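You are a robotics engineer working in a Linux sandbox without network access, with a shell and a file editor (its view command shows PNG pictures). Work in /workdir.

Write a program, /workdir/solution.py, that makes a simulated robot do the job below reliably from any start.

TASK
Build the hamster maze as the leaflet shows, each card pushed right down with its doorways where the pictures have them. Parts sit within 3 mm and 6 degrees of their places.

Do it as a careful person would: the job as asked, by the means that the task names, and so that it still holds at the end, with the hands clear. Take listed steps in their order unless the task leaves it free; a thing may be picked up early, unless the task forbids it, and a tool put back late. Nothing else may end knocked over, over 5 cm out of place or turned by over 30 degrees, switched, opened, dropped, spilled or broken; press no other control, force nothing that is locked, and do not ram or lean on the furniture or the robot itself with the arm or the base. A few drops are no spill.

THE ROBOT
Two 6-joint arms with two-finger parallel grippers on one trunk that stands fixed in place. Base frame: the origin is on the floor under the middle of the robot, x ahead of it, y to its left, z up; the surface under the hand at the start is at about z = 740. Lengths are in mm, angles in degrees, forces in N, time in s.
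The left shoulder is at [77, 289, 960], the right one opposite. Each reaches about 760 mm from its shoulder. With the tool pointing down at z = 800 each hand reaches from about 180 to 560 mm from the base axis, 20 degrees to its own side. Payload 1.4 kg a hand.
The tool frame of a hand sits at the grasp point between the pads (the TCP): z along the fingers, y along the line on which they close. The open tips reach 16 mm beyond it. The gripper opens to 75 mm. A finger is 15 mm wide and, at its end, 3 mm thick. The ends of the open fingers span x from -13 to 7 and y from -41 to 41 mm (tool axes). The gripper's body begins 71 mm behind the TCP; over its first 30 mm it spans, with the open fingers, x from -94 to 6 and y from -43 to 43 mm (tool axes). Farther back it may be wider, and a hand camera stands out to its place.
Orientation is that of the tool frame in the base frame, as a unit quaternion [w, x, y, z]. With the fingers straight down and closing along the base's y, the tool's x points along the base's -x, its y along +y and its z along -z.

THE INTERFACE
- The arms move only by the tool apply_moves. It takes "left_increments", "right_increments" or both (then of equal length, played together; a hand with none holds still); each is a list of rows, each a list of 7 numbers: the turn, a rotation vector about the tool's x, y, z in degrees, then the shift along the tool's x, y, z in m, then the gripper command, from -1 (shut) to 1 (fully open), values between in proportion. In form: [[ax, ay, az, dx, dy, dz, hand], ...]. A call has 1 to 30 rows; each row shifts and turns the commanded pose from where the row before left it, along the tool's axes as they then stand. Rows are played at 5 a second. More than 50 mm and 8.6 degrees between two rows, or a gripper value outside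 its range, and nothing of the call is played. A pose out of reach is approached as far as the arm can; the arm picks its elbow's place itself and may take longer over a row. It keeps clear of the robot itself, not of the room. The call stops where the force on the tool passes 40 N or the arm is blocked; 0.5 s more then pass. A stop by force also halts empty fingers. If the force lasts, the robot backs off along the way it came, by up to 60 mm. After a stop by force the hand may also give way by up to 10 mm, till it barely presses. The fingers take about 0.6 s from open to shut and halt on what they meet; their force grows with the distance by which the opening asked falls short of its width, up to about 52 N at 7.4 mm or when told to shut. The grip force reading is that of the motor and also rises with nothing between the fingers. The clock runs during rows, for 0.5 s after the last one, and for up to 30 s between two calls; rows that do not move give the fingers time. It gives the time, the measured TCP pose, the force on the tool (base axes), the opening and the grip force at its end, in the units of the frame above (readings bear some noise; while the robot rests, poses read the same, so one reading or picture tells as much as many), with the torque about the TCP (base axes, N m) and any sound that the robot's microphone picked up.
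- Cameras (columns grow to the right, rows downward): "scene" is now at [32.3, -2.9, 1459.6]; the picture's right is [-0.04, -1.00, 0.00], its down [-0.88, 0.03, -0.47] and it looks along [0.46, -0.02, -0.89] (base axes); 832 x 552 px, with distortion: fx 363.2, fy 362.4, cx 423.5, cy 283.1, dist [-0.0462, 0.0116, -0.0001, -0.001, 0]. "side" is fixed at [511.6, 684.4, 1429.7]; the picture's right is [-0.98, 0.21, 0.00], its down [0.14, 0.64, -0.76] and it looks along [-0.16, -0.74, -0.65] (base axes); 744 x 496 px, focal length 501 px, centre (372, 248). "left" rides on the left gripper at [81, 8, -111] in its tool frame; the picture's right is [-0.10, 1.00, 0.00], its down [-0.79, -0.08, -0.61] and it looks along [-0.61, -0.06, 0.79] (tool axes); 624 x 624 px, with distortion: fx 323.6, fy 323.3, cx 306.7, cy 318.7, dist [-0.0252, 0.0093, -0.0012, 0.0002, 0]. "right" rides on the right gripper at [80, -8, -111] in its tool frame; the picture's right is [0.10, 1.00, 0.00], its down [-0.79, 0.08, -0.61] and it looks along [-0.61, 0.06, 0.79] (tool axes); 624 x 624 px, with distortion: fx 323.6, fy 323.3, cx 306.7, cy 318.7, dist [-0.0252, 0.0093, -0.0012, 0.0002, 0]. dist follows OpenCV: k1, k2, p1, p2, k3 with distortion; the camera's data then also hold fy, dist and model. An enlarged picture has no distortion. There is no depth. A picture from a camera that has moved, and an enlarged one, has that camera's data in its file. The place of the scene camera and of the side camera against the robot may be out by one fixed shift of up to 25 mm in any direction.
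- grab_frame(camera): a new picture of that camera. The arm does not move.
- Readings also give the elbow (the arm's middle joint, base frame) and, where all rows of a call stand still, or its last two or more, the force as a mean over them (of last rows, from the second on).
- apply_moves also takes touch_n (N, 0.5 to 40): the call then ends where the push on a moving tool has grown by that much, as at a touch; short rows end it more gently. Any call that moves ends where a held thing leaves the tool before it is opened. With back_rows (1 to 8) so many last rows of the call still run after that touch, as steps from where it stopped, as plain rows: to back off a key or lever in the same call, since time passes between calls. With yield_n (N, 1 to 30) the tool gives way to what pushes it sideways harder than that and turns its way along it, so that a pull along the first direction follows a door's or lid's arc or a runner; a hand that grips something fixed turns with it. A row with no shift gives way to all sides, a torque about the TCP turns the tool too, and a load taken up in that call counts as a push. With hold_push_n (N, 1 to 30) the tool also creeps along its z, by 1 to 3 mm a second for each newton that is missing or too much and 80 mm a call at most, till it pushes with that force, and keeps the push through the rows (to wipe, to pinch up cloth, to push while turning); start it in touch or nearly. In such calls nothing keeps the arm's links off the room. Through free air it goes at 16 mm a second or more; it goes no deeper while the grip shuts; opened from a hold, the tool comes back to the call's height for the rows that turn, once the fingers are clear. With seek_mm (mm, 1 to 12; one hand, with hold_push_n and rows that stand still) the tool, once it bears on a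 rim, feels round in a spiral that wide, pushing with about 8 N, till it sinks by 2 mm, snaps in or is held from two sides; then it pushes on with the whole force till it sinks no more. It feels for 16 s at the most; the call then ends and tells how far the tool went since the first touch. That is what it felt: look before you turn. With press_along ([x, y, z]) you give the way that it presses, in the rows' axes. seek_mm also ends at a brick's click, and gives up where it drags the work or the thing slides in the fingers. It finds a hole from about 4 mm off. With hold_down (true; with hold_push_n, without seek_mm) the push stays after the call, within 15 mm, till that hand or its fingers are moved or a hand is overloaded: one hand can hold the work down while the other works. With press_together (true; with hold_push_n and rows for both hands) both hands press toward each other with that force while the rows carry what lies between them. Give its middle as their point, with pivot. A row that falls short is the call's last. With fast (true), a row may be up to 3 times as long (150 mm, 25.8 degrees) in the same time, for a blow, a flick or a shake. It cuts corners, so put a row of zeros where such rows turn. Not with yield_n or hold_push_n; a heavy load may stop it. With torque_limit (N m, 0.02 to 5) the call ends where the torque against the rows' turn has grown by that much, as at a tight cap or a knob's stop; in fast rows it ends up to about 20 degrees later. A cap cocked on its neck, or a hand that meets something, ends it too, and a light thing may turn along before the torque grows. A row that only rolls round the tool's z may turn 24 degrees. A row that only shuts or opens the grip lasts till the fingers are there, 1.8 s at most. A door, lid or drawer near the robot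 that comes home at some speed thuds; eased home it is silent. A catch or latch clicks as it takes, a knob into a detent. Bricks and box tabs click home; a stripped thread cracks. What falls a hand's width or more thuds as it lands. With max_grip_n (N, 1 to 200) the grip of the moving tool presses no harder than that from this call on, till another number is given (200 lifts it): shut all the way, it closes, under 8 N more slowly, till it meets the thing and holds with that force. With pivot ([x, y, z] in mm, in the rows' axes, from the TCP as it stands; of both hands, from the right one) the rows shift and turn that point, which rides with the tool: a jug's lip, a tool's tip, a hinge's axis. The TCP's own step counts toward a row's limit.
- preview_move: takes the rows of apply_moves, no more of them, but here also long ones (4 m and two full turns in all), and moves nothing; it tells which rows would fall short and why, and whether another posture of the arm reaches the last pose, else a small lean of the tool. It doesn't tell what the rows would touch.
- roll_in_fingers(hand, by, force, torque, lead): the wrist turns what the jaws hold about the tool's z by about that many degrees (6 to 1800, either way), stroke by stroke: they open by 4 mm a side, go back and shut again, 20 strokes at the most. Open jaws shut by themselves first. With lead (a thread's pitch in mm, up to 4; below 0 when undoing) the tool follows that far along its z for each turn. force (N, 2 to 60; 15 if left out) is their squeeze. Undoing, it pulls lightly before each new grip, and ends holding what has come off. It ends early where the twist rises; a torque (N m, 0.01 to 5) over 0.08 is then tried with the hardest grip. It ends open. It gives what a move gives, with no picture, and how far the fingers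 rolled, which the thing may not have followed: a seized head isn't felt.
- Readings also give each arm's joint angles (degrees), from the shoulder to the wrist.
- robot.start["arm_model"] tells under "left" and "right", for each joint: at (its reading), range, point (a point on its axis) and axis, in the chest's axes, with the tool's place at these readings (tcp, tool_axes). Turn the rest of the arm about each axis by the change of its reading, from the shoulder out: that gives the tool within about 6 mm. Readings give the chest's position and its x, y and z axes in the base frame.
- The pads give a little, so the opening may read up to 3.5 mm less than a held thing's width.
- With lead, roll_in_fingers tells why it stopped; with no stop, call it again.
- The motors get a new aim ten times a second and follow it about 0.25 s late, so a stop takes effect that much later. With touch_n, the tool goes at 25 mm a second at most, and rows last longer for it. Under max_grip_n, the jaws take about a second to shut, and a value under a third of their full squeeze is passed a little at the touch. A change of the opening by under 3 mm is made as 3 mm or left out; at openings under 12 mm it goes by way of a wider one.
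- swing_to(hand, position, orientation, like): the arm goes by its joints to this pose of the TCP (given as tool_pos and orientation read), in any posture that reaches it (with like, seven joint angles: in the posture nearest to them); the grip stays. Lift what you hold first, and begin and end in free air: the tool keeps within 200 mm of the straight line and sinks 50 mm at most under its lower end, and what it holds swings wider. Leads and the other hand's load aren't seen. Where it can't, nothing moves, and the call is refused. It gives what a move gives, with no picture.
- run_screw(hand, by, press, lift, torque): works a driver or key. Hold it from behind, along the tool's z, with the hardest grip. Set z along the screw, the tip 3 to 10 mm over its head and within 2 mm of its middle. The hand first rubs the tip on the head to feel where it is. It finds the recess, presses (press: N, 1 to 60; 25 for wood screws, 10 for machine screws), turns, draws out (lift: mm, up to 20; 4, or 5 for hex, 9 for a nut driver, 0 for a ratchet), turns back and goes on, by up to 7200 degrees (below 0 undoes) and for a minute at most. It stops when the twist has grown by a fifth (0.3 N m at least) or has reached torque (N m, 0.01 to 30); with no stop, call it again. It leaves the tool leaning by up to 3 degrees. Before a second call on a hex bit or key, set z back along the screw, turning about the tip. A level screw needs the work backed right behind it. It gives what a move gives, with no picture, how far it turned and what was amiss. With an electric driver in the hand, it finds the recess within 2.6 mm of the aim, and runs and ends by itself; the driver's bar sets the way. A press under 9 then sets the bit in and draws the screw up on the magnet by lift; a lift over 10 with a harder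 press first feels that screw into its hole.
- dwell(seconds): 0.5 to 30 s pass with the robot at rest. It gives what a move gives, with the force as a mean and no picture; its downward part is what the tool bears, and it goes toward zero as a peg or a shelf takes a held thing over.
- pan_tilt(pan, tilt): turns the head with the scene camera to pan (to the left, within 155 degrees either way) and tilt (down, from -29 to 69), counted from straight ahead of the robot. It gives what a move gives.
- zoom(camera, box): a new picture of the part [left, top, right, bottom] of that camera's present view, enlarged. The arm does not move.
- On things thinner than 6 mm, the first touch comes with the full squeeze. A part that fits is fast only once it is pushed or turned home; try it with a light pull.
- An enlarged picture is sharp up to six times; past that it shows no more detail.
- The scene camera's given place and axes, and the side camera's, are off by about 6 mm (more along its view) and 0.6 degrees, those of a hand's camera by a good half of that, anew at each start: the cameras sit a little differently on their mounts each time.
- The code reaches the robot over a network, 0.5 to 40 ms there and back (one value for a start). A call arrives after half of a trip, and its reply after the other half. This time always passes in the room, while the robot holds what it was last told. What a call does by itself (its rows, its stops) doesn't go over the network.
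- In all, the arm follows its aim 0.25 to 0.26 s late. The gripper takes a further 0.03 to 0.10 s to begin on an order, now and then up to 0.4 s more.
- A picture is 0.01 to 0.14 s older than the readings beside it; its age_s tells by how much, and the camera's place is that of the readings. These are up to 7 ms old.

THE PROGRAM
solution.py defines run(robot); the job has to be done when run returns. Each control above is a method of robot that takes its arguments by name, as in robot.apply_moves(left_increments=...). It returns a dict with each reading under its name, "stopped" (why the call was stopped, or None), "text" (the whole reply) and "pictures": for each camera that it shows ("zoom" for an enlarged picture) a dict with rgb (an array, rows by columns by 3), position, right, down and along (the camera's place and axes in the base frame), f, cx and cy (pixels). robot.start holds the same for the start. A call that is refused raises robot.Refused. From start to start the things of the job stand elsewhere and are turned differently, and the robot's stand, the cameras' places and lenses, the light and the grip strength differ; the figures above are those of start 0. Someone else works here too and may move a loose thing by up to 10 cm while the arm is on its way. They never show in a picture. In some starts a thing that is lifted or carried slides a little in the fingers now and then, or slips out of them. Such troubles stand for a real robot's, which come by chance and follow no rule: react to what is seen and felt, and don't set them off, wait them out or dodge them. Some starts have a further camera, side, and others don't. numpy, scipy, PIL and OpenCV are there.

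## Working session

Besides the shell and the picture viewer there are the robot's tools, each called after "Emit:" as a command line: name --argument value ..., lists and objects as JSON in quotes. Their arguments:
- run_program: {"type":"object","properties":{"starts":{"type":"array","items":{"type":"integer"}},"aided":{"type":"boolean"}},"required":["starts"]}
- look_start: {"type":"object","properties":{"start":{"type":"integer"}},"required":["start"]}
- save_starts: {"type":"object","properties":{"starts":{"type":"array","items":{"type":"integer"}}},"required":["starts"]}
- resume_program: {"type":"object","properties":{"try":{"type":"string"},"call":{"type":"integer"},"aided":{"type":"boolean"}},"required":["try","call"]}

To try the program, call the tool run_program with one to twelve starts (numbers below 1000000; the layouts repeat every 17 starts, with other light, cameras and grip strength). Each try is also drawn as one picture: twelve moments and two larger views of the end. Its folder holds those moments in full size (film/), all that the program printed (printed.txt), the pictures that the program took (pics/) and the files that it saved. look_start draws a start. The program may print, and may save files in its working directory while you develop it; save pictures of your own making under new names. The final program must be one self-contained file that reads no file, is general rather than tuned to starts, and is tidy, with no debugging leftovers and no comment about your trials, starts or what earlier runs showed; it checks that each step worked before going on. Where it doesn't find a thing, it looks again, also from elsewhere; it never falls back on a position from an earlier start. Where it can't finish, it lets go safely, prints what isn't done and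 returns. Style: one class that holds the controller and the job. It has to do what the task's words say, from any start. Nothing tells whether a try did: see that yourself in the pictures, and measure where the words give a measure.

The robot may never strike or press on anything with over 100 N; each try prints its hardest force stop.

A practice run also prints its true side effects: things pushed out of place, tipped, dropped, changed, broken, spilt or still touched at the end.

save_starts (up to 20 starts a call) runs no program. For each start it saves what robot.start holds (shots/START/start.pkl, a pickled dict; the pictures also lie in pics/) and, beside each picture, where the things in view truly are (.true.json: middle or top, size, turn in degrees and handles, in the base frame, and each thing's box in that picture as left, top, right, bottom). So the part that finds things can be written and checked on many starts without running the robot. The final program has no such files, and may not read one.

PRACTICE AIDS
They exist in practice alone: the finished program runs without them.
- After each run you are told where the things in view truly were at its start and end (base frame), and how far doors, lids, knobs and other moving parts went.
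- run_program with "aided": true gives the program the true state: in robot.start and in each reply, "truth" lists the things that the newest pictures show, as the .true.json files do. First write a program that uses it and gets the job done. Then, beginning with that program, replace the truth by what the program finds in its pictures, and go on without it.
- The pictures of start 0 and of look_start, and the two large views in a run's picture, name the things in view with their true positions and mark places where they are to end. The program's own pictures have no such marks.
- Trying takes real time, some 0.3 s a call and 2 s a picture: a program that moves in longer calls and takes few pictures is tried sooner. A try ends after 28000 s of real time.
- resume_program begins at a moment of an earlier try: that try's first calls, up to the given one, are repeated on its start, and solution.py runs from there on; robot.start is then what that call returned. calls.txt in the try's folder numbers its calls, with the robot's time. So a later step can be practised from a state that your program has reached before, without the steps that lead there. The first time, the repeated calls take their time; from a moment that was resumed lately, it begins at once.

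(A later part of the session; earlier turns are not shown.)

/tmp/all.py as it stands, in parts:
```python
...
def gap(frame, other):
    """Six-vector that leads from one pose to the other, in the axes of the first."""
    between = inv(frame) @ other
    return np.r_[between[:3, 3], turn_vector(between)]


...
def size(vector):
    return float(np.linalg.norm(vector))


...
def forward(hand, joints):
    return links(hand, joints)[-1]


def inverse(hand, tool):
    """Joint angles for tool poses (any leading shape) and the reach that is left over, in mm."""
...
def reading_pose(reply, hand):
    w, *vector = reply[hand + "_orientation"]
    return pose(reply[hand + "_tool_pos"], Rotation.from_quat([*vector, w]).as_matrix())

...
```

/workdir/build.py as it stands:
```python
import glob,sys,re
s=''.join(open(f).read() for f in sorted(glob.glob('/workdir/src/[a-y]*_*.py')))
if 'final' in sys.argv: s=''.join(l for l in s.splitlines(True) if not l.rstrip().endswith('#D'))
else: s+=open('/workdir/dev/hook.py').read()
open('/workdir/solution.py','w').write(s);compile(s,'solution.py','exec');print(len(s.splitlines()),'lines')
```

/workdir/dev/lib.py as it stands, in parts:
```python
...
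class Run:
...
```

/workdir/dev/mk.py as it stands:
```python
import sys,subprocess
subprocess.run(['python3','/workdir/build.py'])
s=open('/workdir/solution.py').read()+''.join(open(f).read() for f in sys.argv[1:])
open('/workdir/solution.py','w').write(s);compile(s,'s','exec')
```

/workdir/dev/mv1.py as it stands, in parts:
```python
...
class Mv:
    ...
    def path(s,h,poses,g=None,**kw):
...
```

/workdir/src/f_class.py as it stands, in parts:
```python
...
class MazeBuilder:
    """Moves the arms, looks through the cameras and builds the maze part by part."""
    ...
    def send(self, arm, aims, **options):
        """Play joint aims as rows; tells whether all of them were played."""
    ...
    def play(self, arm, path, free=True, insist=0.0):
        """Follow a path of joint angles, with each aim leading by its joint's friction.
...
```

```bash
cd /workdir; ./L 1 | awk '$1>=118 && $1<=175' | grep "hover\|down\|CAUGHT\|closely\|TRUE" | cut -c1-140; ./L 1 | awk '$1>=392 && $1<=430' | grep -v "look " | cut -c1-150; cat > /tmp/t.py <<'EOF'
exec(open('/workdir/dev/lib.py').read())
R=Run('1')
for t in R.T:
    if 120<=t['n']<=160: print(t['n'],'move',t['goal']-t['start'],'short',t['goal']-t['end'],'lag',t['aim']-t['end'],t['friction'][:,1:4].ravel())
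EOF
python3 /tmp/t.py | sed 's/  */ /g'
```

```text
 121 TRUE held minus est [-0.46 -0.22 0.79] tilt 0 est 0.48
 127 closely 0.83 103 [0.22 0.01 -0.24 -0.13 -0.15 0.07] slid 0.83 103 [0.24 -0.27 -0.17] 0.15 
 127 TRUE held minus est [0.31 0.52 -0.18] tilt 0 est 0.48
 130 TRUE held minus est [0.22 0.61 0.48] tilt 0 est 0.33
 130 hover [-2.34 -0.51 63.97 -2.38 1.12 63.07]
 136 TRUE held minus est [-0.11 0.15 -0.8] tilt 1 est 0.88
 136 hover [-1.22 -2.4 58.88 -1.23 -2.45 56.72]
 142 TRUE held minus est [0.46 0.12 -0.13] tilt 1 est 0.59
 142 hover [-0.71 -1.31 56.97 -0.72 -1.19 55.28]
 144 down [3.05 2.71 61.26 0.93 -0.61 -0.24]
 145 down [0.14 2.22 53.64 0.08 -0.1 -0.]
 146 down [1.1 3.11 55.27 0.82 -0.64 0.48]
 147 down [0.69 2.56 53.38 0.52 -0.38 0.12]
 150 closely 0.83 99 [0.01 -0.03 -0.14 0.01 0.44 0.05] slid 0.82 98 [-0.01 -0.17 0.48] 0.16 
 150 TRUE held minus est [-0.09 0.11 0.03] tilt 1 est 0.65
 150 CAUGHT [0.16 2.88 53.74 0.15 3.25 53.86]
 153 TRUE held minus est [0.41 0.54 0.25] tilt 0 est 0.22
 153 hover [0.67 1.61 63.5 0.67 1.45 64.]
 158 TRUE held minus est [0.8 0.88 0.05] tilt 0 est 0.18
 158 hover [0.22 0.29 56.86 0.23 -0.22 57.04]
 159 down [2.4 3.46 58.43 0.93 -0.77 0.18]
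 160 down [0.34 3.23 53.68 0.56 -0.01 -0.11]
 161 down [0.61 3.54 53.63 0.61 -0.17 0.36]
 162 down [0.72 3.69 53.62 0.75 -0.24 0.28]
 165 closely 0.86 103 [-0.1 0.01 -0.02 -0.2 0.08 -0.1] slid 0.85 102 [-0.1 -0.01 0.06] 0.12 
 165 TRUE held minus est [0.54 1.03 0.09] tilt 1 est 1.04
 165 CAUGHT [0.59 3.7 53.66 0.56 4.99 54.08]
 172 TRUE held minus est [0.77 0.95 0.4] tilt 0 est 0.31
 172 hover [1.37 0.2 62.17 1.37 0.05 63.03]
 392 inspect left 0.95 42 [-0.46 0.41 3.52 0.41 -0.3 -0.] [0.57 0.26 1.79 0.21 1.06 0.19]
 392 placed True
 392 PICK red gate right 4.6 width 4 gape 22 (0, 0, 0) [0. 0.42 -0.91] [-0. -350.86 78.92]
 393 route 1 0 42
 394 route 1 0 50
 396 standing 0.93 76 [-0.05 -0.06 -0. -0.04 -0. 0.05] [0.83 0.1 0.2 0.19 0.1 0.15]
 398 standing 0.89 73 [0.13 -0.12 -0.01 -0.08 0. 0.05] [0.7 0.1 0.2 0.2 0.1 0.16]
 401 standing 0.8 68 [-0.28 -0.1 0.02 -0.19 -0. 0.06] [0.83 0.11 0.2 0.19 0.1 0.15]
 406 at grasp [0.59 0.69 0.14 -0.04 -0.37 0.22]
 407 width 3.0
 408 gripped 0.82 48 [-0.15 -0.13 0.01 0.06 -0. 0.19] [0.83 0.02 0.6 -0.29 -0.96 -0.06]
 410 held 0.83 57 [-0. 0.08 -0. 0.08 -0. -0.07] slid 0.85 58 [0.66 0.51 -2.69] 4.72 
 410 TRUE held minus est [-0.54 0.21 -1.24] tilt 0 est 0.26
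 410 PLACE 2.5 [98.5 -93. 6.] [0. 0. 1.] True
 410 route 2 0 70
 416 overview 0.85 [-0.14 0.19 0.68 -0.14 0.11 -0.05]
 417 side view scene 0.85 477 [0.17 0.18 0.24 -0.01 0.17 -0.08] [0.24 0.09 0.31]
 417 closely 0.81 112 [-0.55 0.12 -1.05 0.29 -0.46 0.3] slid 0.8 113 [-0.55 -1.19 -0.46] 0.34 
 417 TRUE held minus est [1.87 0.41 -1.51] tilt 1 est 0.92
 418 SETBACK the right hand has met something on its way down
 418 PLACE 2.5 [98.5 -93. 6.] [0. 0. 1.] True
 418 route 1 0 2
 423 overview 0.85 [-0.14 0.13 0.69 -0.11 0.09 -0.03]
 424 side view scene 0.85 474 [0.13 0.31 0.3 -0.05 0.17 -0.11] [0.23 0.09 0.31]
 424 closely 0.81 116 [1.93 0.01 1.6 -0.08 -0.13 -0.11] slid 0.81 118 [1.98 1.93 -0.17] 0.92 
 424 TRUE held minus est [0.57 0.28 0.15] tilt 0 est 0.2
 426 SETBACK the right hand has met something on its way down
 426 PLACE 2.6 [98.5 -93. 6.] [0. 0. 1.] True
 426 route 1 0 1
120 move [-0.04 -4.78 -3.55 8.33 -0.01 -0.04] short [-0.04 -0.32 0.72 -0.26 -0.03 0.38] lag [-0.18 -1.81 -0.66 1.34 0.75 -0.53] [-1.49 -1.37 -1.52 1.21 0.79 1.6 ]
123 move [ 34.75 38.16 -71.87 41.11 8.59 34.58] short [-0.14 0.77 -0.17 -0.47 -0.01 -0.12] lag [ 0.41 1.99 -1.54 1.13 1.25 0.68] [-1.49 -1.37 -1.52 1.21 0.79 1.6 ]
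125 move [ -6.13 13.07 29.55 24.84 -13.57 -87.64] short [ 0.34 -0.6 0.17 0.07 -0.34 0.29] lag [ 0.01 0.98 0.57 1.43 -1.36 -0.78] [-1.14 -1.15 -1.15 1.58 0.4 1.37]
128 move [-0.18 0. 0. -0.37 0. -0.23] short [-0.18 -0.14 0.18 -0.25 -0.09 -0.01] lag [-0.58 1.85 -1.36 -1.76 1.16 -0.92] [-1.49 -1.47 -1.52 1.68 0.79 1.32]
129 move [-0.22 0.96 1.97 -2.42 -0.3 0.03] short [-0.16 0.4 -0.66 0.25 0.29 0.39] lag [-0.34 1.42 0.13 -1.27 -0.94 -0.3 ] [-1.49 -1.47 -1.52 1.68 0.79 1.32]
131 move [-0.23 0.41 0. -0.43 0. 0.28] short [-0.23 0.08 -0.19 0.07 0. 0.28] lag [-0.63 1.76 -0.06 -1.29 -0.94 1. ] [-1.49 -1.47 -1.37 1.68 0.46 1.32]
132 move [-0.25 0. 0. 0. 0. 0.29] short [-0.1 -0.22 0.35 0.21 0. -0.07] lag [-0.74 1.54 0.29 -1.09 -0.94 0.93] [-1.49 -1.47 -1.32 1.73 0.46 1.32]
133 move [-0.08 0. 0. 0.36 0. 0. ] short [ 0.01 0. -0.07 0.33 0.03 -0.08] lag [-0.73 1.54 0.22 1.65 -0.91 0.85] [-1.49 -1.47 -1.32 1.73 0.46 1.32]
134 move [ 0. 0. 0. 0.24 0. -0.16] short [ 0.06 0. 0. -0.31 0. -0.16] lag [-0.67 1.54 0.22 1.34 -0.91 -0.62] [-1.49 -1.47 -1.32 1.73 0.46 1.32]
135 move [ 0.06 0. 0. -0.31 0. -0.16] short [ 0.06 -0.12 0. -0.36 0.08 0.13] lag [-0.16 1.42 0.22 -1.47 -0.83 -0.78] [-1.49 -1.47 -1.32 1.73 0.46 1.32]
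137 move [ 0. 0. 0. -0.49 0. 0. ] short [ 0. -0.19 0.12 -0.49 0. 0.33] lag [-0.16 1.23 0.34 -1.96 -0.83 -0.46] [-1.49 -1.47 -1.32 1.73 0.46 1.32]
138 move [ 0. 0. 0. -0.41 0. 0.4 ] short [ 0. -0.11 0.18 0.09 0. 0.22] lag [-0.16 1.12 0.52 -1.87 -0.83 0.94] [-1.49 -1.47 -1.32 1.73 0.46 1.32]
139 move [ 0. -0.39 0. 0.4 0. 0.19] short [ 0. -0.09 -1.13 0.64 0. 0.03] lag [-0.16 -1.59 -0.62 1.95 -0.83 0.97] [-1.49 -1.47 -1.65 1.73 0.46 1.32]
140 move [ 0. -0.64 0. -0.24 0. 0. ] short [ 0. -0.49 -0.01 -0.12 0. -0.04] lag [-0.16 -2.08 -0.63 -0.1 -0.83 0.93] [-1.55 -1.47 -1.65 1.73 0.46 1.32]
141 move [ 0. -0.65 0. 0. 0. 0. ] short [ 0.01 -0.55 0.12 0. 0.02 0. ] lag [-0.15 -2.63 -0.51 -0.1 -0.81 0.93] [-1.55 -1.47 -1.65 1.73 0.46 1.32]
143 move [ 0. -0.52 0. 0. 0. 0. ] short [ 0. -0.24 0.12 0. 0.04 -0.05] lag [-0.15 -2.87 -0.38 -0.1 -0.78 0.89] [-1.55 -1.47 -1.65 1.73 0.46 1.32]
144 move [ 0.16 -0. 1.58 -1.6 0.38 0.1 ] short [ 0.16 0.58 0.53 -0.07 -0.04 -0.14] lag [ 0.63 -1.71 0.99 -1.72 1.21 0.75] [-2.34 -1.47 -1.65 1.73 0.46 1.32]
145 move [ 0.11 0.56 0.2 0.32 -0.08 -0.14] short [-0.14 -0.48 0.58 -0.02 -0.08 -0.14] lag [ 0.49 1.25 1.58 -1.74 0.51 -0.5 ] [-2.34 -1.47 -1.65 1.73 0.46 1.32]
146 move [-0.12 -0.32 2.04 -1.63 -0.07 -0.12] short [-0.12 1.02 -0.27 0.42 -0.07 0.42] lag [-0.45 -0.33 0.79 -1.32 -0.09 -0.41] [-2.34 -1.47 -1.65 1.73 0.46 1.32]
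147 move [-0.08 0.98 -0.57 0.76 -0.06 0.42] short [-0.08 0.36 0.25 0.05 -0.06 0.03] lag [-0.45 2.08 1.04 -1.6 -0.59 0.75] [-2.34 -1.47 -1.65 1.73 0.46 1.32]
151 move [-0.05 -0.1 -3.08 3.72 0.29 -0. ] short [-0.05 -0.47 0.63 -0.13 -0.02 -0.11] lag [-0.45 0.44 -0.84 1.19 1.21 0.45] [-2.34 -1.47 -1.65 1.73 0.46 1.32]
152 move [-0.03 -0.46 1.71 -1.31 -0.03 -0.1 ] short [-0.03 0.13 0. 0.23 -0.03 -0.1 ] lag [-0.4 -2.11 0.47 -1.42 0.97 -0.46] [-2.34 -1.47 -1.65 1.73 0.46 1.32]
154 move [0. 0.57 0. 0. 0. 0. ] short [ 0. 0.57 -1.33 0.88 0. 0. ] lag [-0.4 2.3 -0.86 -0.54 0.97 -0.46] [-2.2 -1.47 -1.51 1.73 0.46 1.32]
155 move [ 0. 0. 0. -0.16 0. 0. ] short [ 0. -0.6 0.29 -0.15 -0.01 0. ] lag [-0.4 1.69 -0.57 -1.66 0.96 -0.46] [-2.2 -1.47 -1.51 1.73 0.46 1.32]
156 move [ 0. -0.44 0. 0. 0. 0. ] short [ 0. -0.04 -0.59 1.02 0. 0. ] lag [-0.4 -1.89 -1.16 -0.64 0.96 -0.46] [-2.2 -1.47 -1.51 1.73 0.46 1.32]
157 move [ 0. -0.6 0. 0.74 0. 0. ] short [ 0.03 -0.45 0.27 0.04 0. 0.08] lag [-0.38 -2.47 -0.88 1.36 0.96 -0.38] [-2.01 -1.47 -1.51 1.73 0.46 1.32]
159 move [-0.04 -0.2 1.85 -1.83 -0.17 -0.16] short [-0.02 0.78 -0.02 0.39 -0.17 0.18] lag [-0.35 -0.88 0.44 -1.12 -0.58 -0.65] [-2.01 -1.47 -1.51 1.73 0.46 1.34]
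160 move [-0.03 0.79 -0.28 0.75 -0.16 0.18] short [-0.03 -0.16 0.66 -0.06 0.24 -0.21] lag [-0.35 1.56 1.13 -1.58 -1.04 0.52] [-2.01 -1.47 -1.51 1.73 0.46 1.34]
```

```bash
cd /workdir; cat > /tmp/t.py <<'EOF'
exec(open('/workdir/dev/lib.py').read())
R=Run('1')
for t in R.T:
    if 123<=t['n']<=160 and t['hand']=='right': print(t['n'],'end',t['end'][1:4],'aim',t['aim'][1:4],t['F'],t['steps'])
import os
rows=[]
for r in sorted(glob.glob('/workdir/runs/02[01]_start*')):
    if not os.path.exists(r+'/log.pkl'): continue
    K,T=pickle.load(open(r+'/log.pkl','rb'))[:2]
    for t in T:
        d=t['goal']-t['start']
        if t['free'] and np.abs(d).max()<3:
            e=gap(forward(t['hand'],t['goal']),forward(t['hand'],t['end']))
            rows.append((t['end'][2],size(e[:3]),np.abs(t['end']-t['start'])[np.abs(d)<1e-6].max(initial=0)))
rows=np.array(rows)
for lo in range(20,130,10):
    a=rows[(rows[:,0]>=lo)&(rows[:,0]<lo+10)]
    if len(a): print(lo,len(a),np.sqrt((a[:,1:]**2).mean(0)),np.median(a[:,1:],0))
EOF
python3 /tmp/t.py | sed 's/  */ /g'
```

```text
123 end [49.65 51.64 69.87] aim [51.64 50.1 71. ] [-5.1, -11.0, -2.4] 39
128 end [49.79 51.46 69.74] aim [51.64 50.1 67.98] [-5.7, -9.9, -1.3] 1
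129 end [50.35 54.09 67.07] aim [51.77 54.22 65.81] [0.7, 2.4, 3.3] 6
131 end [50.68 54.28 66.57] aim [52.44 54.22 65.28] [-1.9, -0.9, 1.6] 1
132 end [50.9 53.93 66.36] aim [52.44 54.22 65.28] [-3.2, -4.0, 1.3] 1
133 end [50.9 54. 66.39] aim [52.44 54.22 68.04] [0.0, 0.8, 2.0] 1
134 end [50.9 54. 66.94] aim [52.44 54.22 68.28] [-3.0, -4.5, -0.1] 1
135 end [51.02 54. 66.99] aim [52.44 54.22 65.52] [-4.3, -8.0, -0.4] 1
137 end [51.21 53.88 66.99] aim [52.44 54.22 65.04] [-3.1, -4.8, 0.6] 1
138 end [51.31 53.7 66.5 ] aim [52.44 54.22 64.63] [-1.6, -4.0, 0.9] 1
139 end [51.02 54.83 66.26] aim [49.43 54.22 68.22] [6.2, 10.9, 0.1] 1
140 end [50.87 54.85 66.14] aim [48.79 54.22 66.04] [4.3, 8.3, -1.3] 1
141 end [50.77 54.73 66.14] aim [48.14 54.22 66.04] [1.7, 3.4, -3.1] 1
143 end [50.49 54.6 66.14] aim [47.61 54.22 66.04] [1.5, 0.7, -3.9] 1
144 end [49.9 55.65 64.6 ] aim [48.19 56.64 62.89] [2.6, 6.2, 0.2] 4
145 end [50.94 55.26 64.95] aim [52.19 56.84 63.21] [0.3, 1.6, 9.0] 4
146 end [49.59 57.57 62.9 ] aim [49.27 58.36 61.58] [2.8, 7.8, 5.1] 4
147 end [50.22 56.75 63.61] aim [52.3 57.79 62.01] [-1.6, -3.4, 0.5] 4
151 end [50.58 53.04 67.46] aim [51.03 52.2 68.65] [-3.5, -7.3, -2.5] 4
152 end [49.99 54.75 65.92] aim [47.88 55.21 64.5 ] [5.4, 12.6, 1.3] 2
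154 end [49.99 56.07 65.04] aim [52.29 55.21 64.5 ] [0.3, 0.4, 2.1] 1
155 end [50.59 55.78 65.03] aim [52.29 55.21 63.37] [-4.5, -6.1, 0.1] 1
156 end [50.2 56.37 64.01] aim [48.31 55.21 63.37] [3.0, 8.0, -1.2] 1
157 end [50.05 56.1 64.71] aim [47.59 55.21 66.07] [0.4, 2.0, -3.2] 1
159 end [49.07 57.97 62.49] aim [48.19 58.41 61.37] [3.4, 8.1, 1.4] 4
160 end [50.02 57.02 63.31] aim [51.58 58.15 61.73] [-1.3, -2.0, 3.0] 4
30 17 [4.45 0.67] [2.38 0.42]
40 47 [3.87 0.62] [2.6 0.29]
50 233 [2.83 0.4 ] [1.8 0.21]
60 153 [2.44 0.3 ] [1.73 0.17]
70 48 [2.11 0.29] [1.86 0.14]
80 65 [2.55 0.31] [1.81 0.2 ]
90 45 [2.38 0.32] [1.82 0.2 ]
100 20 [2.74 0.25] [1.77 0.16]
110 118 [1.79 0.22] [1.33 0.12]
120 24 [1.85 0.26] [1.53 0.21]
```

```bash
cd /workdir; cat > dev/exp1.py <<'EOF'
def _build(self):
    arm=self.arms[1];out=[]
    def q(r): return inverse('right',reading_pose(r,'right'))[0]
    for base in (np.array([10.,35,52,70,95,20]),np.array([10.,5,100,70,95,20])):
        self.play(arm, list(np.linspace(arm.joints, base, 20)[1:]))
        a0=base.copy();r,_=self.send(arm,[a0]*5)
        for j,amp in((1,2.2),(2,1.8),(3,2.2)):
            for n,still in((1,0),(1,0),(1,0),(1,0),(5,0),(5,0),(5,0),(5,0),(14,2),(14,2),(14,2),(14,2)):
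                amp=-amp;a=a0.copy();a[j]+=amp
                r,_=self.send(arm,list(np.linspace(arm.aim,a,n+1)[1:])+[a]*still);q1=q(r)
                o=''
                if amp>0: r,_=self.send(arm,[a]*4);o=(q(r)-q1)[1:4]
                self.log(j,n,'aim',(a-a0)[1:4],'at',(q1-a0)[1:4],'later',o)
MazeBuilder.build=_build
EOF
python3 dev/mk.py dev/exp1.py
```

```text
1773 lines
```

Emit:
run_program --starts '[1]' --aided true

```text
start 1: the program ran to its end; ended at 207 s after 112 calls; force stops 0; side effects: none; picture: runs/022_start1/film.png
truly, at the start (base frame, mm): striped hurdle middle [361.0, 447.0, 766.0], turned -127.0 degrees; striped hurdle middle [499.0, 442.0, 766.0], turned 37.0 degrees; purple treat cup middle [424.0, 406.0, 768.0], turned 125.0 degrees; blue maze card middle [388.0, 250.0, 785.0], turned 0.0 degrees; yellow maze card middle [388.0, 312.0, 785.0], turned 0.0 degrees; pink maze card middle [408.0, -172.0, 785.0], turned 0.0 degrees; white maze card middle [408.0, -224.0, 785.0], turned 0.0 degrees; orange maze card middle [408.0, -120.0, 785.0], turned 0.0 degrees; green start gate middle [448.0, -285.0, 795.0], turned -90.0 degrees; red goal gate middle [373.0, -285.0, 795.0], turned -90.0 degrees; black maze flag middle [473.0, 386.0, 814.0], turned -90.0 degrees; maze base middle [373.0, 60.0, 788.0], turned -90.0 degrees; hamster maze kit board middle [373.0, 60.0, 758.0], turned -90.0 degrees
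truly, at the end (base frame, mm): striped hurdle middle [361.0, 447.0, 766.0], turned -127.0 degrees; striped hurdle middle [499.0, 442.0, 766.0], turned 37.0 degrees; purple treat cup middle [424.0, 406.0, 768.0], turned 125.0 degrees; blue maze card middle [388.0, 250.0, 785.0], turned 0.0 degrees; yellow maze card middle [388.0, 312.0, 785.0], turned 0.0 degrees; pink maze card middle [408.0, -172.0, 785.0], turned 0.0 degrees; white maze card middle [408.0, -224.0, 785.0], turned 0.0 degrees; orange maze card middle [408.0, -120.0, 785.0], turned 0.0 degrees; green start gate middle [448.0, -285.0, 795.0], turned -90.0 degrees; red goal gate middle [373.0, -285.0, 795.0], turned -90.0 degrees; black maze flag middle [473.0, 386.0, 814.0], turned -90.0 degrees; maze base middle [373.0, 60.0, 788.0], turned -90.0 degrees; hamster maze kit board middle [373.0, 60.0, 758.0], turned -90.0 degrees
real 134 cpu 4 {'apply_moves': 129}
```

```bash
cd /workdir; ./L 1 | cut -d' ' -f3-
```

```text
1 1 aim [-2.2 0. 0.] at [0.52 -1.03 0.1] later 
1 1 aim [2.2 0. 0.] at [0.7 -1.03 0.16] later [0.42 0.1 0.19]
1 1 aim [-2.2 0. 0.] at [0.77 -0.81 0.24] later 
1 1 aim [2.2 0. 0.] at [1.31 -1.08 0.3] later [0.31 -0.19 0.15]
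1 5 aim [-2.2 0. 0.] at [0.19 -0.57 -0.04] later 
1 5 aim [2.2 0. 0.] at [0.68 -0.52 0.37] later [-0.04 0.16 -0.12]
1 5 aim [-2.2 0. 0.] at [-0.2 0.07 -0.03] later 
1 5 aim [2.2 0. 0.] at [0.5 -0.37 0.33] later [0.09 0.21 -0.19]
1 14 aim [-2.2 0. 0.] at [0.23 -0.21 0.17] later 
1 14 aim [2.2 0. 0.] at [1.01 -0.43 0.37] later [0.02 -0.01 -0.01]
1 14 aim [-2.2 0. 0.] at [-0.11 0.1 -0.05] later 
1 14 aim [2.2 0. 0.] at [0.83 -0.46 0.33] later [-0.02 0.08 -0.06]
2 1 aim [0. -1.8 0.] at [0.83 -1.25 0.36] later 
2 1 aim [0. 1.8 0.] at [0.72 0.27 0.3] later [-0.16 0.49 -0.2]
2 1 aim [0. -1.8 0.] at [1.03 -2.05 0.61] later 
2 1 aim [0. 1.8 0.] at [0.51 -0.55 -0.02] later [0.16 -0.16 0.27]
2 5 aim [0. -1.8 0.] at [0.71 -1.56 0.17] later 
2 5 aim [0. 1.8 0.] at [0.52 0.93 0.1] later [-0.01 0.04 -0.03]
2 5 aim [0. -1.8 0.] at [0.88 -1.82 0.4] later 
2 5 aim [0. 1.8 0.] at [0.49 0.23 0.09] later [0.15 -0.25 0.2]
2 14 aim [0. -1.8 0.] at [0.75 -1.59 0.3] later 
2 14 aim [0. 1.8 0.] at [0.36 1.32 -0.03] later [0.14 -0.23 0.2]
2 14 aim [0. -1.8 0.] at [0.74 -0.97 0.29] later 
2 14 aim [0. 1.8 0.] at [0.59 0.6 0.25] later [-0.01 0.04 -0.03]
3 1 aim [0. 0. -2.2] at [0.52 0.71 -0.53] later 
3 1 aim [0. 0. 2.2] at [0.64 0.1 0.77] later [-0.21 0.36 -0.15]
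3 1 aim [0. 0. -2.2] at [0.81 -0.28 0.01] later 
3 1 aim [0. 0. 2.2] at [0.72 -0.69 1.4] later [-0.05 0.07 0.06]
3 5 aim [0. 0. -2.2] at [0.52 -0.35 -0.37] later 
3 5 aim [0. 0. 2.2] at [0.54 -0.45 0.75] later [-0.08 0.19 0.08]
3 5 aim [0. 0. -2.2] at [0.52 -0.39 -0.64] later 
3 5 aim [0. 0. 2.2] at [0.68 -0.65 1.14] later [-0.12 0.21 0.17]
3 14 aim [0. 0. -2.2] at [0.68 -0.67 -0.41] later 
3 14 aim [0. 0. 2.2] at [0.44 -0.06 0.43] later [-0.05 0.1 -0.06]
3 14 aim [0. 0. -2.2] at [0.49 -0.15 -0.74] later 
3 14 aim [0. 0. 2.2] at [0.54 -0.28 1.18] later [0. 0. 0.]
1 1 aim [-2.2 0. 0.] at [-0.52 -0.37 -0.83] later 
1 1 aim [2.2 0. 0.] at [1.51 -0.68 -0.49] later [0.16 -0. 0.03]
1 1 aim [-2.2 0. 0.] at [-0.68 -0.46 -0.7] later 
1 1 aim [2.2 0. 0.] at [1.3 -0.66 -0.45] later [0.24 -0.02 0.04]
1 5 aim [-2.2 0. 0.] at [-0.47 -0.33 -0.77] later 
1 5 aim [2.2 0. 0.] at [1.06 -0.58 -0.52] later [-0.02 0.07 -0.05]
1 5 aim [-2.2 0. 0.] at [-0.37 -0.36 -0.59] later 
1 5 aim [2.2 0. 0.] at [1.54 -0.48 -0.49] later [-0.02 0.02 -0.]
1 14 aim [-2.2 0. 0.] at [-0.66 -0.26 -0.66] later 
1 14 aim [2.2 0. 0.] at [0.91 -0.47 -0.45] later [0.1 -0.08 0.09]
1 14 aim [-2.2 0. 0.] at [-0.52 -0.19 -0.64] later 
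1 14 aim [2.2 0. 0.] at [1.18 -0.53 -0.3] later [-0.02 0.05 -0.02]
2 1 aim [0. -1.8 0.] at [1.03 -0.92 -0.48] later 
2 1 aim [0. 1.8 0.] at [1.02 0.69 -0.45] later [0.04 0.04 0.03]
2 1 aim [0. -1.8 0.] at [0.97 -1. -0.47] later 
2 1 aim [0. 1.8 0.] at [0.98 0.49 -0.42] later [0.06 -0.03 0.08]
2 5 aim [0. -1.8 0.] at [1.03 -1.06 -0.37] later 
2 5 aim [0. 1.8 0.] at [1.04 0.86 -0.38] later [-0.03 0.06 -0.03]
2 5 aim [0. -1.8 0.] at [0.96 -0.68 -0.32] later 
2 5 aim [0. 1.8 0.] at [0.89 1.55 -0.41] later [0.08 -0.08 0.1]
2 14 aim [0. -1.8 0.] at [0.96 -0.78 -0.33] later 
2 14 aim [0. 1.8 0.] at [0.92 0.54 -0.3] later [-0.01 0.02 0.03]
2 14 aim [0. -1.8 0.] at [0.88 -0.55 -0.37] later 
2 14 aim [0. 1.8 0.] at [0.77 1.21 -0.35] later [-0.02 0.04 -0.02]
3 1 aim [0. 0. -2.2] at [0.89 1.08 -0.7] later 
3 1 aim [0. 0. 2.2] at [0.81 1.15 0.51] later [-0.03 0.01 0.38]
3 1 aim [0. 0. -2.2] at [0.69 1.15 -0.46] later 
3 1 aim [0. 0. 2.2] at [0.74 1.14 0.23] later [0.09 -0.11 0.64]
3 5 aim [0. 0. -2.2] at [0.85 0.81 -0.61] later 
3 5 aim [0. 0. 2.2] at [0.87 0.81 0.79] later [-0.04 0. 0.04]
3 5 aim [0. 0. -2.2] at [0.72 0.85 -0.89] later 
3 5 aim [0. 0. 2.2] at [0.61 0.94 0.93] later [0.16 -0.19 0.28]
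3 14 aim [0. 0. -2.2] at [0.71 0.74 -0.9] later 
3 14 aim [0. 0. 2.2] at [0.72 0.69 0.81] later [0.02 -0.05 0.02]
3 14 aim [0. 0. -2.2] at [0.62 0.7 -0.77] later 
3 14 aim [0. 0. 2.2] at [0.68 0.49 1.04] later [-0. -0.02 0.02]
```

```bash
cd /workdir; ls; ls dev src; wc -l src/*.py; cat dev/mk.py; cat dev/hook.py
```

```text
L
S
build.py
dev
mont.py
pics
runs
shots
solution.py
src
src_ctx3
src_ctx5
start0
tab.py
dev:
D.json
D_out.json
__pycache__
calib.py
cards.py
common.py
data1.py
ed.py
exp1.py
fing.pkl
full.py
g1.py
hook.py
kin0.py
kin1.py
lib.py
lim3.py
mk.py
model0.py
mv0.py
mv1.py
pose3.pkl
pose3b.pkl
s.py
t1.py
t10.py
t11.py
t12.py
t13.py
t14.py
t15.py
t2.pkl
t2.py
t20.py
t21.py
t22.py
t23.py
t24.py
t25.py
t26.py
t27.py
t3.py
t30.py
t31.py
t32.py
t33.py
t34.py
t35.py
t36.py
t37.py
t38.py
t39.py
t4.py
t40.py
t41.py
t42.py
t43.py
t5.py
t6.py
t7.py
t8.pkl
t8.py
t9.py
tri.py
truths.py
v.py
z.py

src:
a_geometry.py
b_model.py
c_vision.py
d_arm.py
e_parts.py
f_class.py
g_see.py
h_job.py
y_run.py
  141 src/a_geometry.py
  259 src/b_model.py
  351 src/c_vision.py
   79 src/d_arm.py
  204 src/e_parts.py
  176 src/f_class.py
  285 src/g_see.py
  227 src/h_job.py
    4 src/y_run.py
 1726 total
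import sys,subprocess
subprocess.run(['python3','/workdir/build.py'])
s=open('/workdir/solution.py').read()+''.join(open(f).read() for f in sys.argv[1:])
open('/workdir/solution.py','w').write(s);compile(s,'s','exec')

import pickle,time,traceback,os
np.set_printoptions(precision=2,suppress=True,linewidth=220)
_TC={};MazeBuilder.STEPS=range(9);MazeBuilder.PRESS=False;_TR={};_NEW=[];_F=open('log.txt','w');_K=[];_T=[];_t0=time.time()
def _log(self,*a): print('%4d'%getattr(self,'_n',0),*[round(float(x),2) if isinstance(x,(float,np.floating)) else x for x in a],flush=True,file=_F)
def _keep(self,arm,view):
    _K.append(dict(n=self._n,pic=self._p,hand=arm.hand,camera=view.camera,tool=view.tool,width=arm.width,held=arm.held and self.parts.index(arm.held) if False else next((i for i,p in enumerate(self.parts) if p is arm.held),None),hold=arm.hold,poses=[p.pose for p in self.parts],joints=arm.joints,errors=arm.errors,mount=arm.mount))
    for name,c,t in _NEW:
        if any(a.held and a.held.name.split()[0 if 'hurdle' not in a.held.name else 1] in name and size(c-(tool_at(a)@a.hold)[:3,3])<90 for a in self.arms): continue
        old=[o for o in _TR.setdefault(name,[]) if np.abs(o[0]-c).max()<1.5 and abs(o[1][0]-t['yaw'])<2 and abs(o[1][1]-t['tilt'])<2]
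        if not old:
            if len(_TR[name])>('hurdle' in name): self.log('   TRUE',name,c,'yaw',t['yaw'],'tilt',t['tilt'],'foot',t['foot_top_z'][0]-757)
            _TR[name]=_TR[name][-2 if 'hurdle' in name else 99:]+[(c,(t['yaw'],t['tilt']))]
def _truth(self,arm,tool):
    for name,c,t in _NEW:
        if arm.held.name.split()[0 if 'hurdle' not in arm.held.name else 1] in name:
            P=tool@arm.hold;m=apply(P,arm.held.middle if arm.held.loose else [18,0,57.5] if arm.held.name=='flag' else arm.held.shape.middles[0])
            if size(c-m)<40: self.log('   TRUE held minus est',c-m,'tilt',t['tilt'],'est',np.degrees(np.arccos(P[2,2].clip(-1,1))))
def _keep_side(self,view): _K.append(dict(_K[-1],n=self._n,pic=self._p,camera=view.camera,side=True,screen=vars(view.screen),frame=[tool_at(a)@a.hold for a in self.arms if a.held][0],part=[i for i,p in enumerate(self.parts) if any(a.held is p for a in self.arms)][0]))
MazeBuilder.truth=_truth;MazeBuilder.keep_side=_keep_side
def _trace(self,arm,path,start,free,reply):
    _T.append(dict(n=self._n,hand=arm.hand,start=start,goal=path[-1],steps=len(path),end=arm.joints,aim=arm.aim,free=free,friction=arm.friction.copy(),F=reply[arm.hand+'_force']))
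MazeBuilder.MAXSET=3;MazeBuilder.MAXT=1500;_S=[]
def _setback(self):
    _S.append(1)
    if len(_S)>=self.MAXSET: raise RuntimeError('too many setbacks')
MazeBuilder.setback=_setback;MazeBuilder.log=_log;MazeBuilder.keep=_keep;MazeBuilder.trace=_trace
class _Spy:
    def __init__(s,robot): s.r=robot;s.start=robot.start;s.Refused=robot.Refused;MazeBuilder._n=0;MazeBuilder._p=0
    def __getattr__(s,name):
        def call(**kw):
            if time.time()-_t0>MazeBuilder.MAXT: raise RuntimeError('too long')
            t=time.time();r=getattr(s.r,name)(**kw);_TC[name]=_TC.get(name,0)+time.time()-t;MazeBuilder._n+=1
            if r['pictures']: MazeBuilder._p+=1
            if r['pictures'] and 'truth' in r:
                o=np.array([t for t in s.start['truth'] if 'blue' in t['name']][0]['centre'])-[15,190,0];_NEW[:]=[(t['name'],np.array(t['centre'])-[o[0],o[1],757],t) for t in r['truth'] if 'yaw' in t]
            snd=[l for l in r['text'].split('\n') if 'sound' in l or 'microphone' in l or 'left the' in l]
            if r.get('stopped'): print('STOPPED',MazeBuilder._n,r['stopped'],file=_F)
            if snd: print('SOUND',MazeBuilder._n,snd,file=_F)
            return r
        return call
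_run=run
def run(robot):
    try: _run(_Spy(robot))
    except (RuntimeError,MazeBuilder.Setback) as e: print('ABORT',e)
    except Exception: print(traceback.format_exc()[-700:])
    finally: pickle.dump((_K,_T),open('log.pkl','wb'));print('real',round(time.time()-_t0),'cpu',round(time.process_time()),{k:round(v) for k,v in _TC.items()});print('\n'*0)
```

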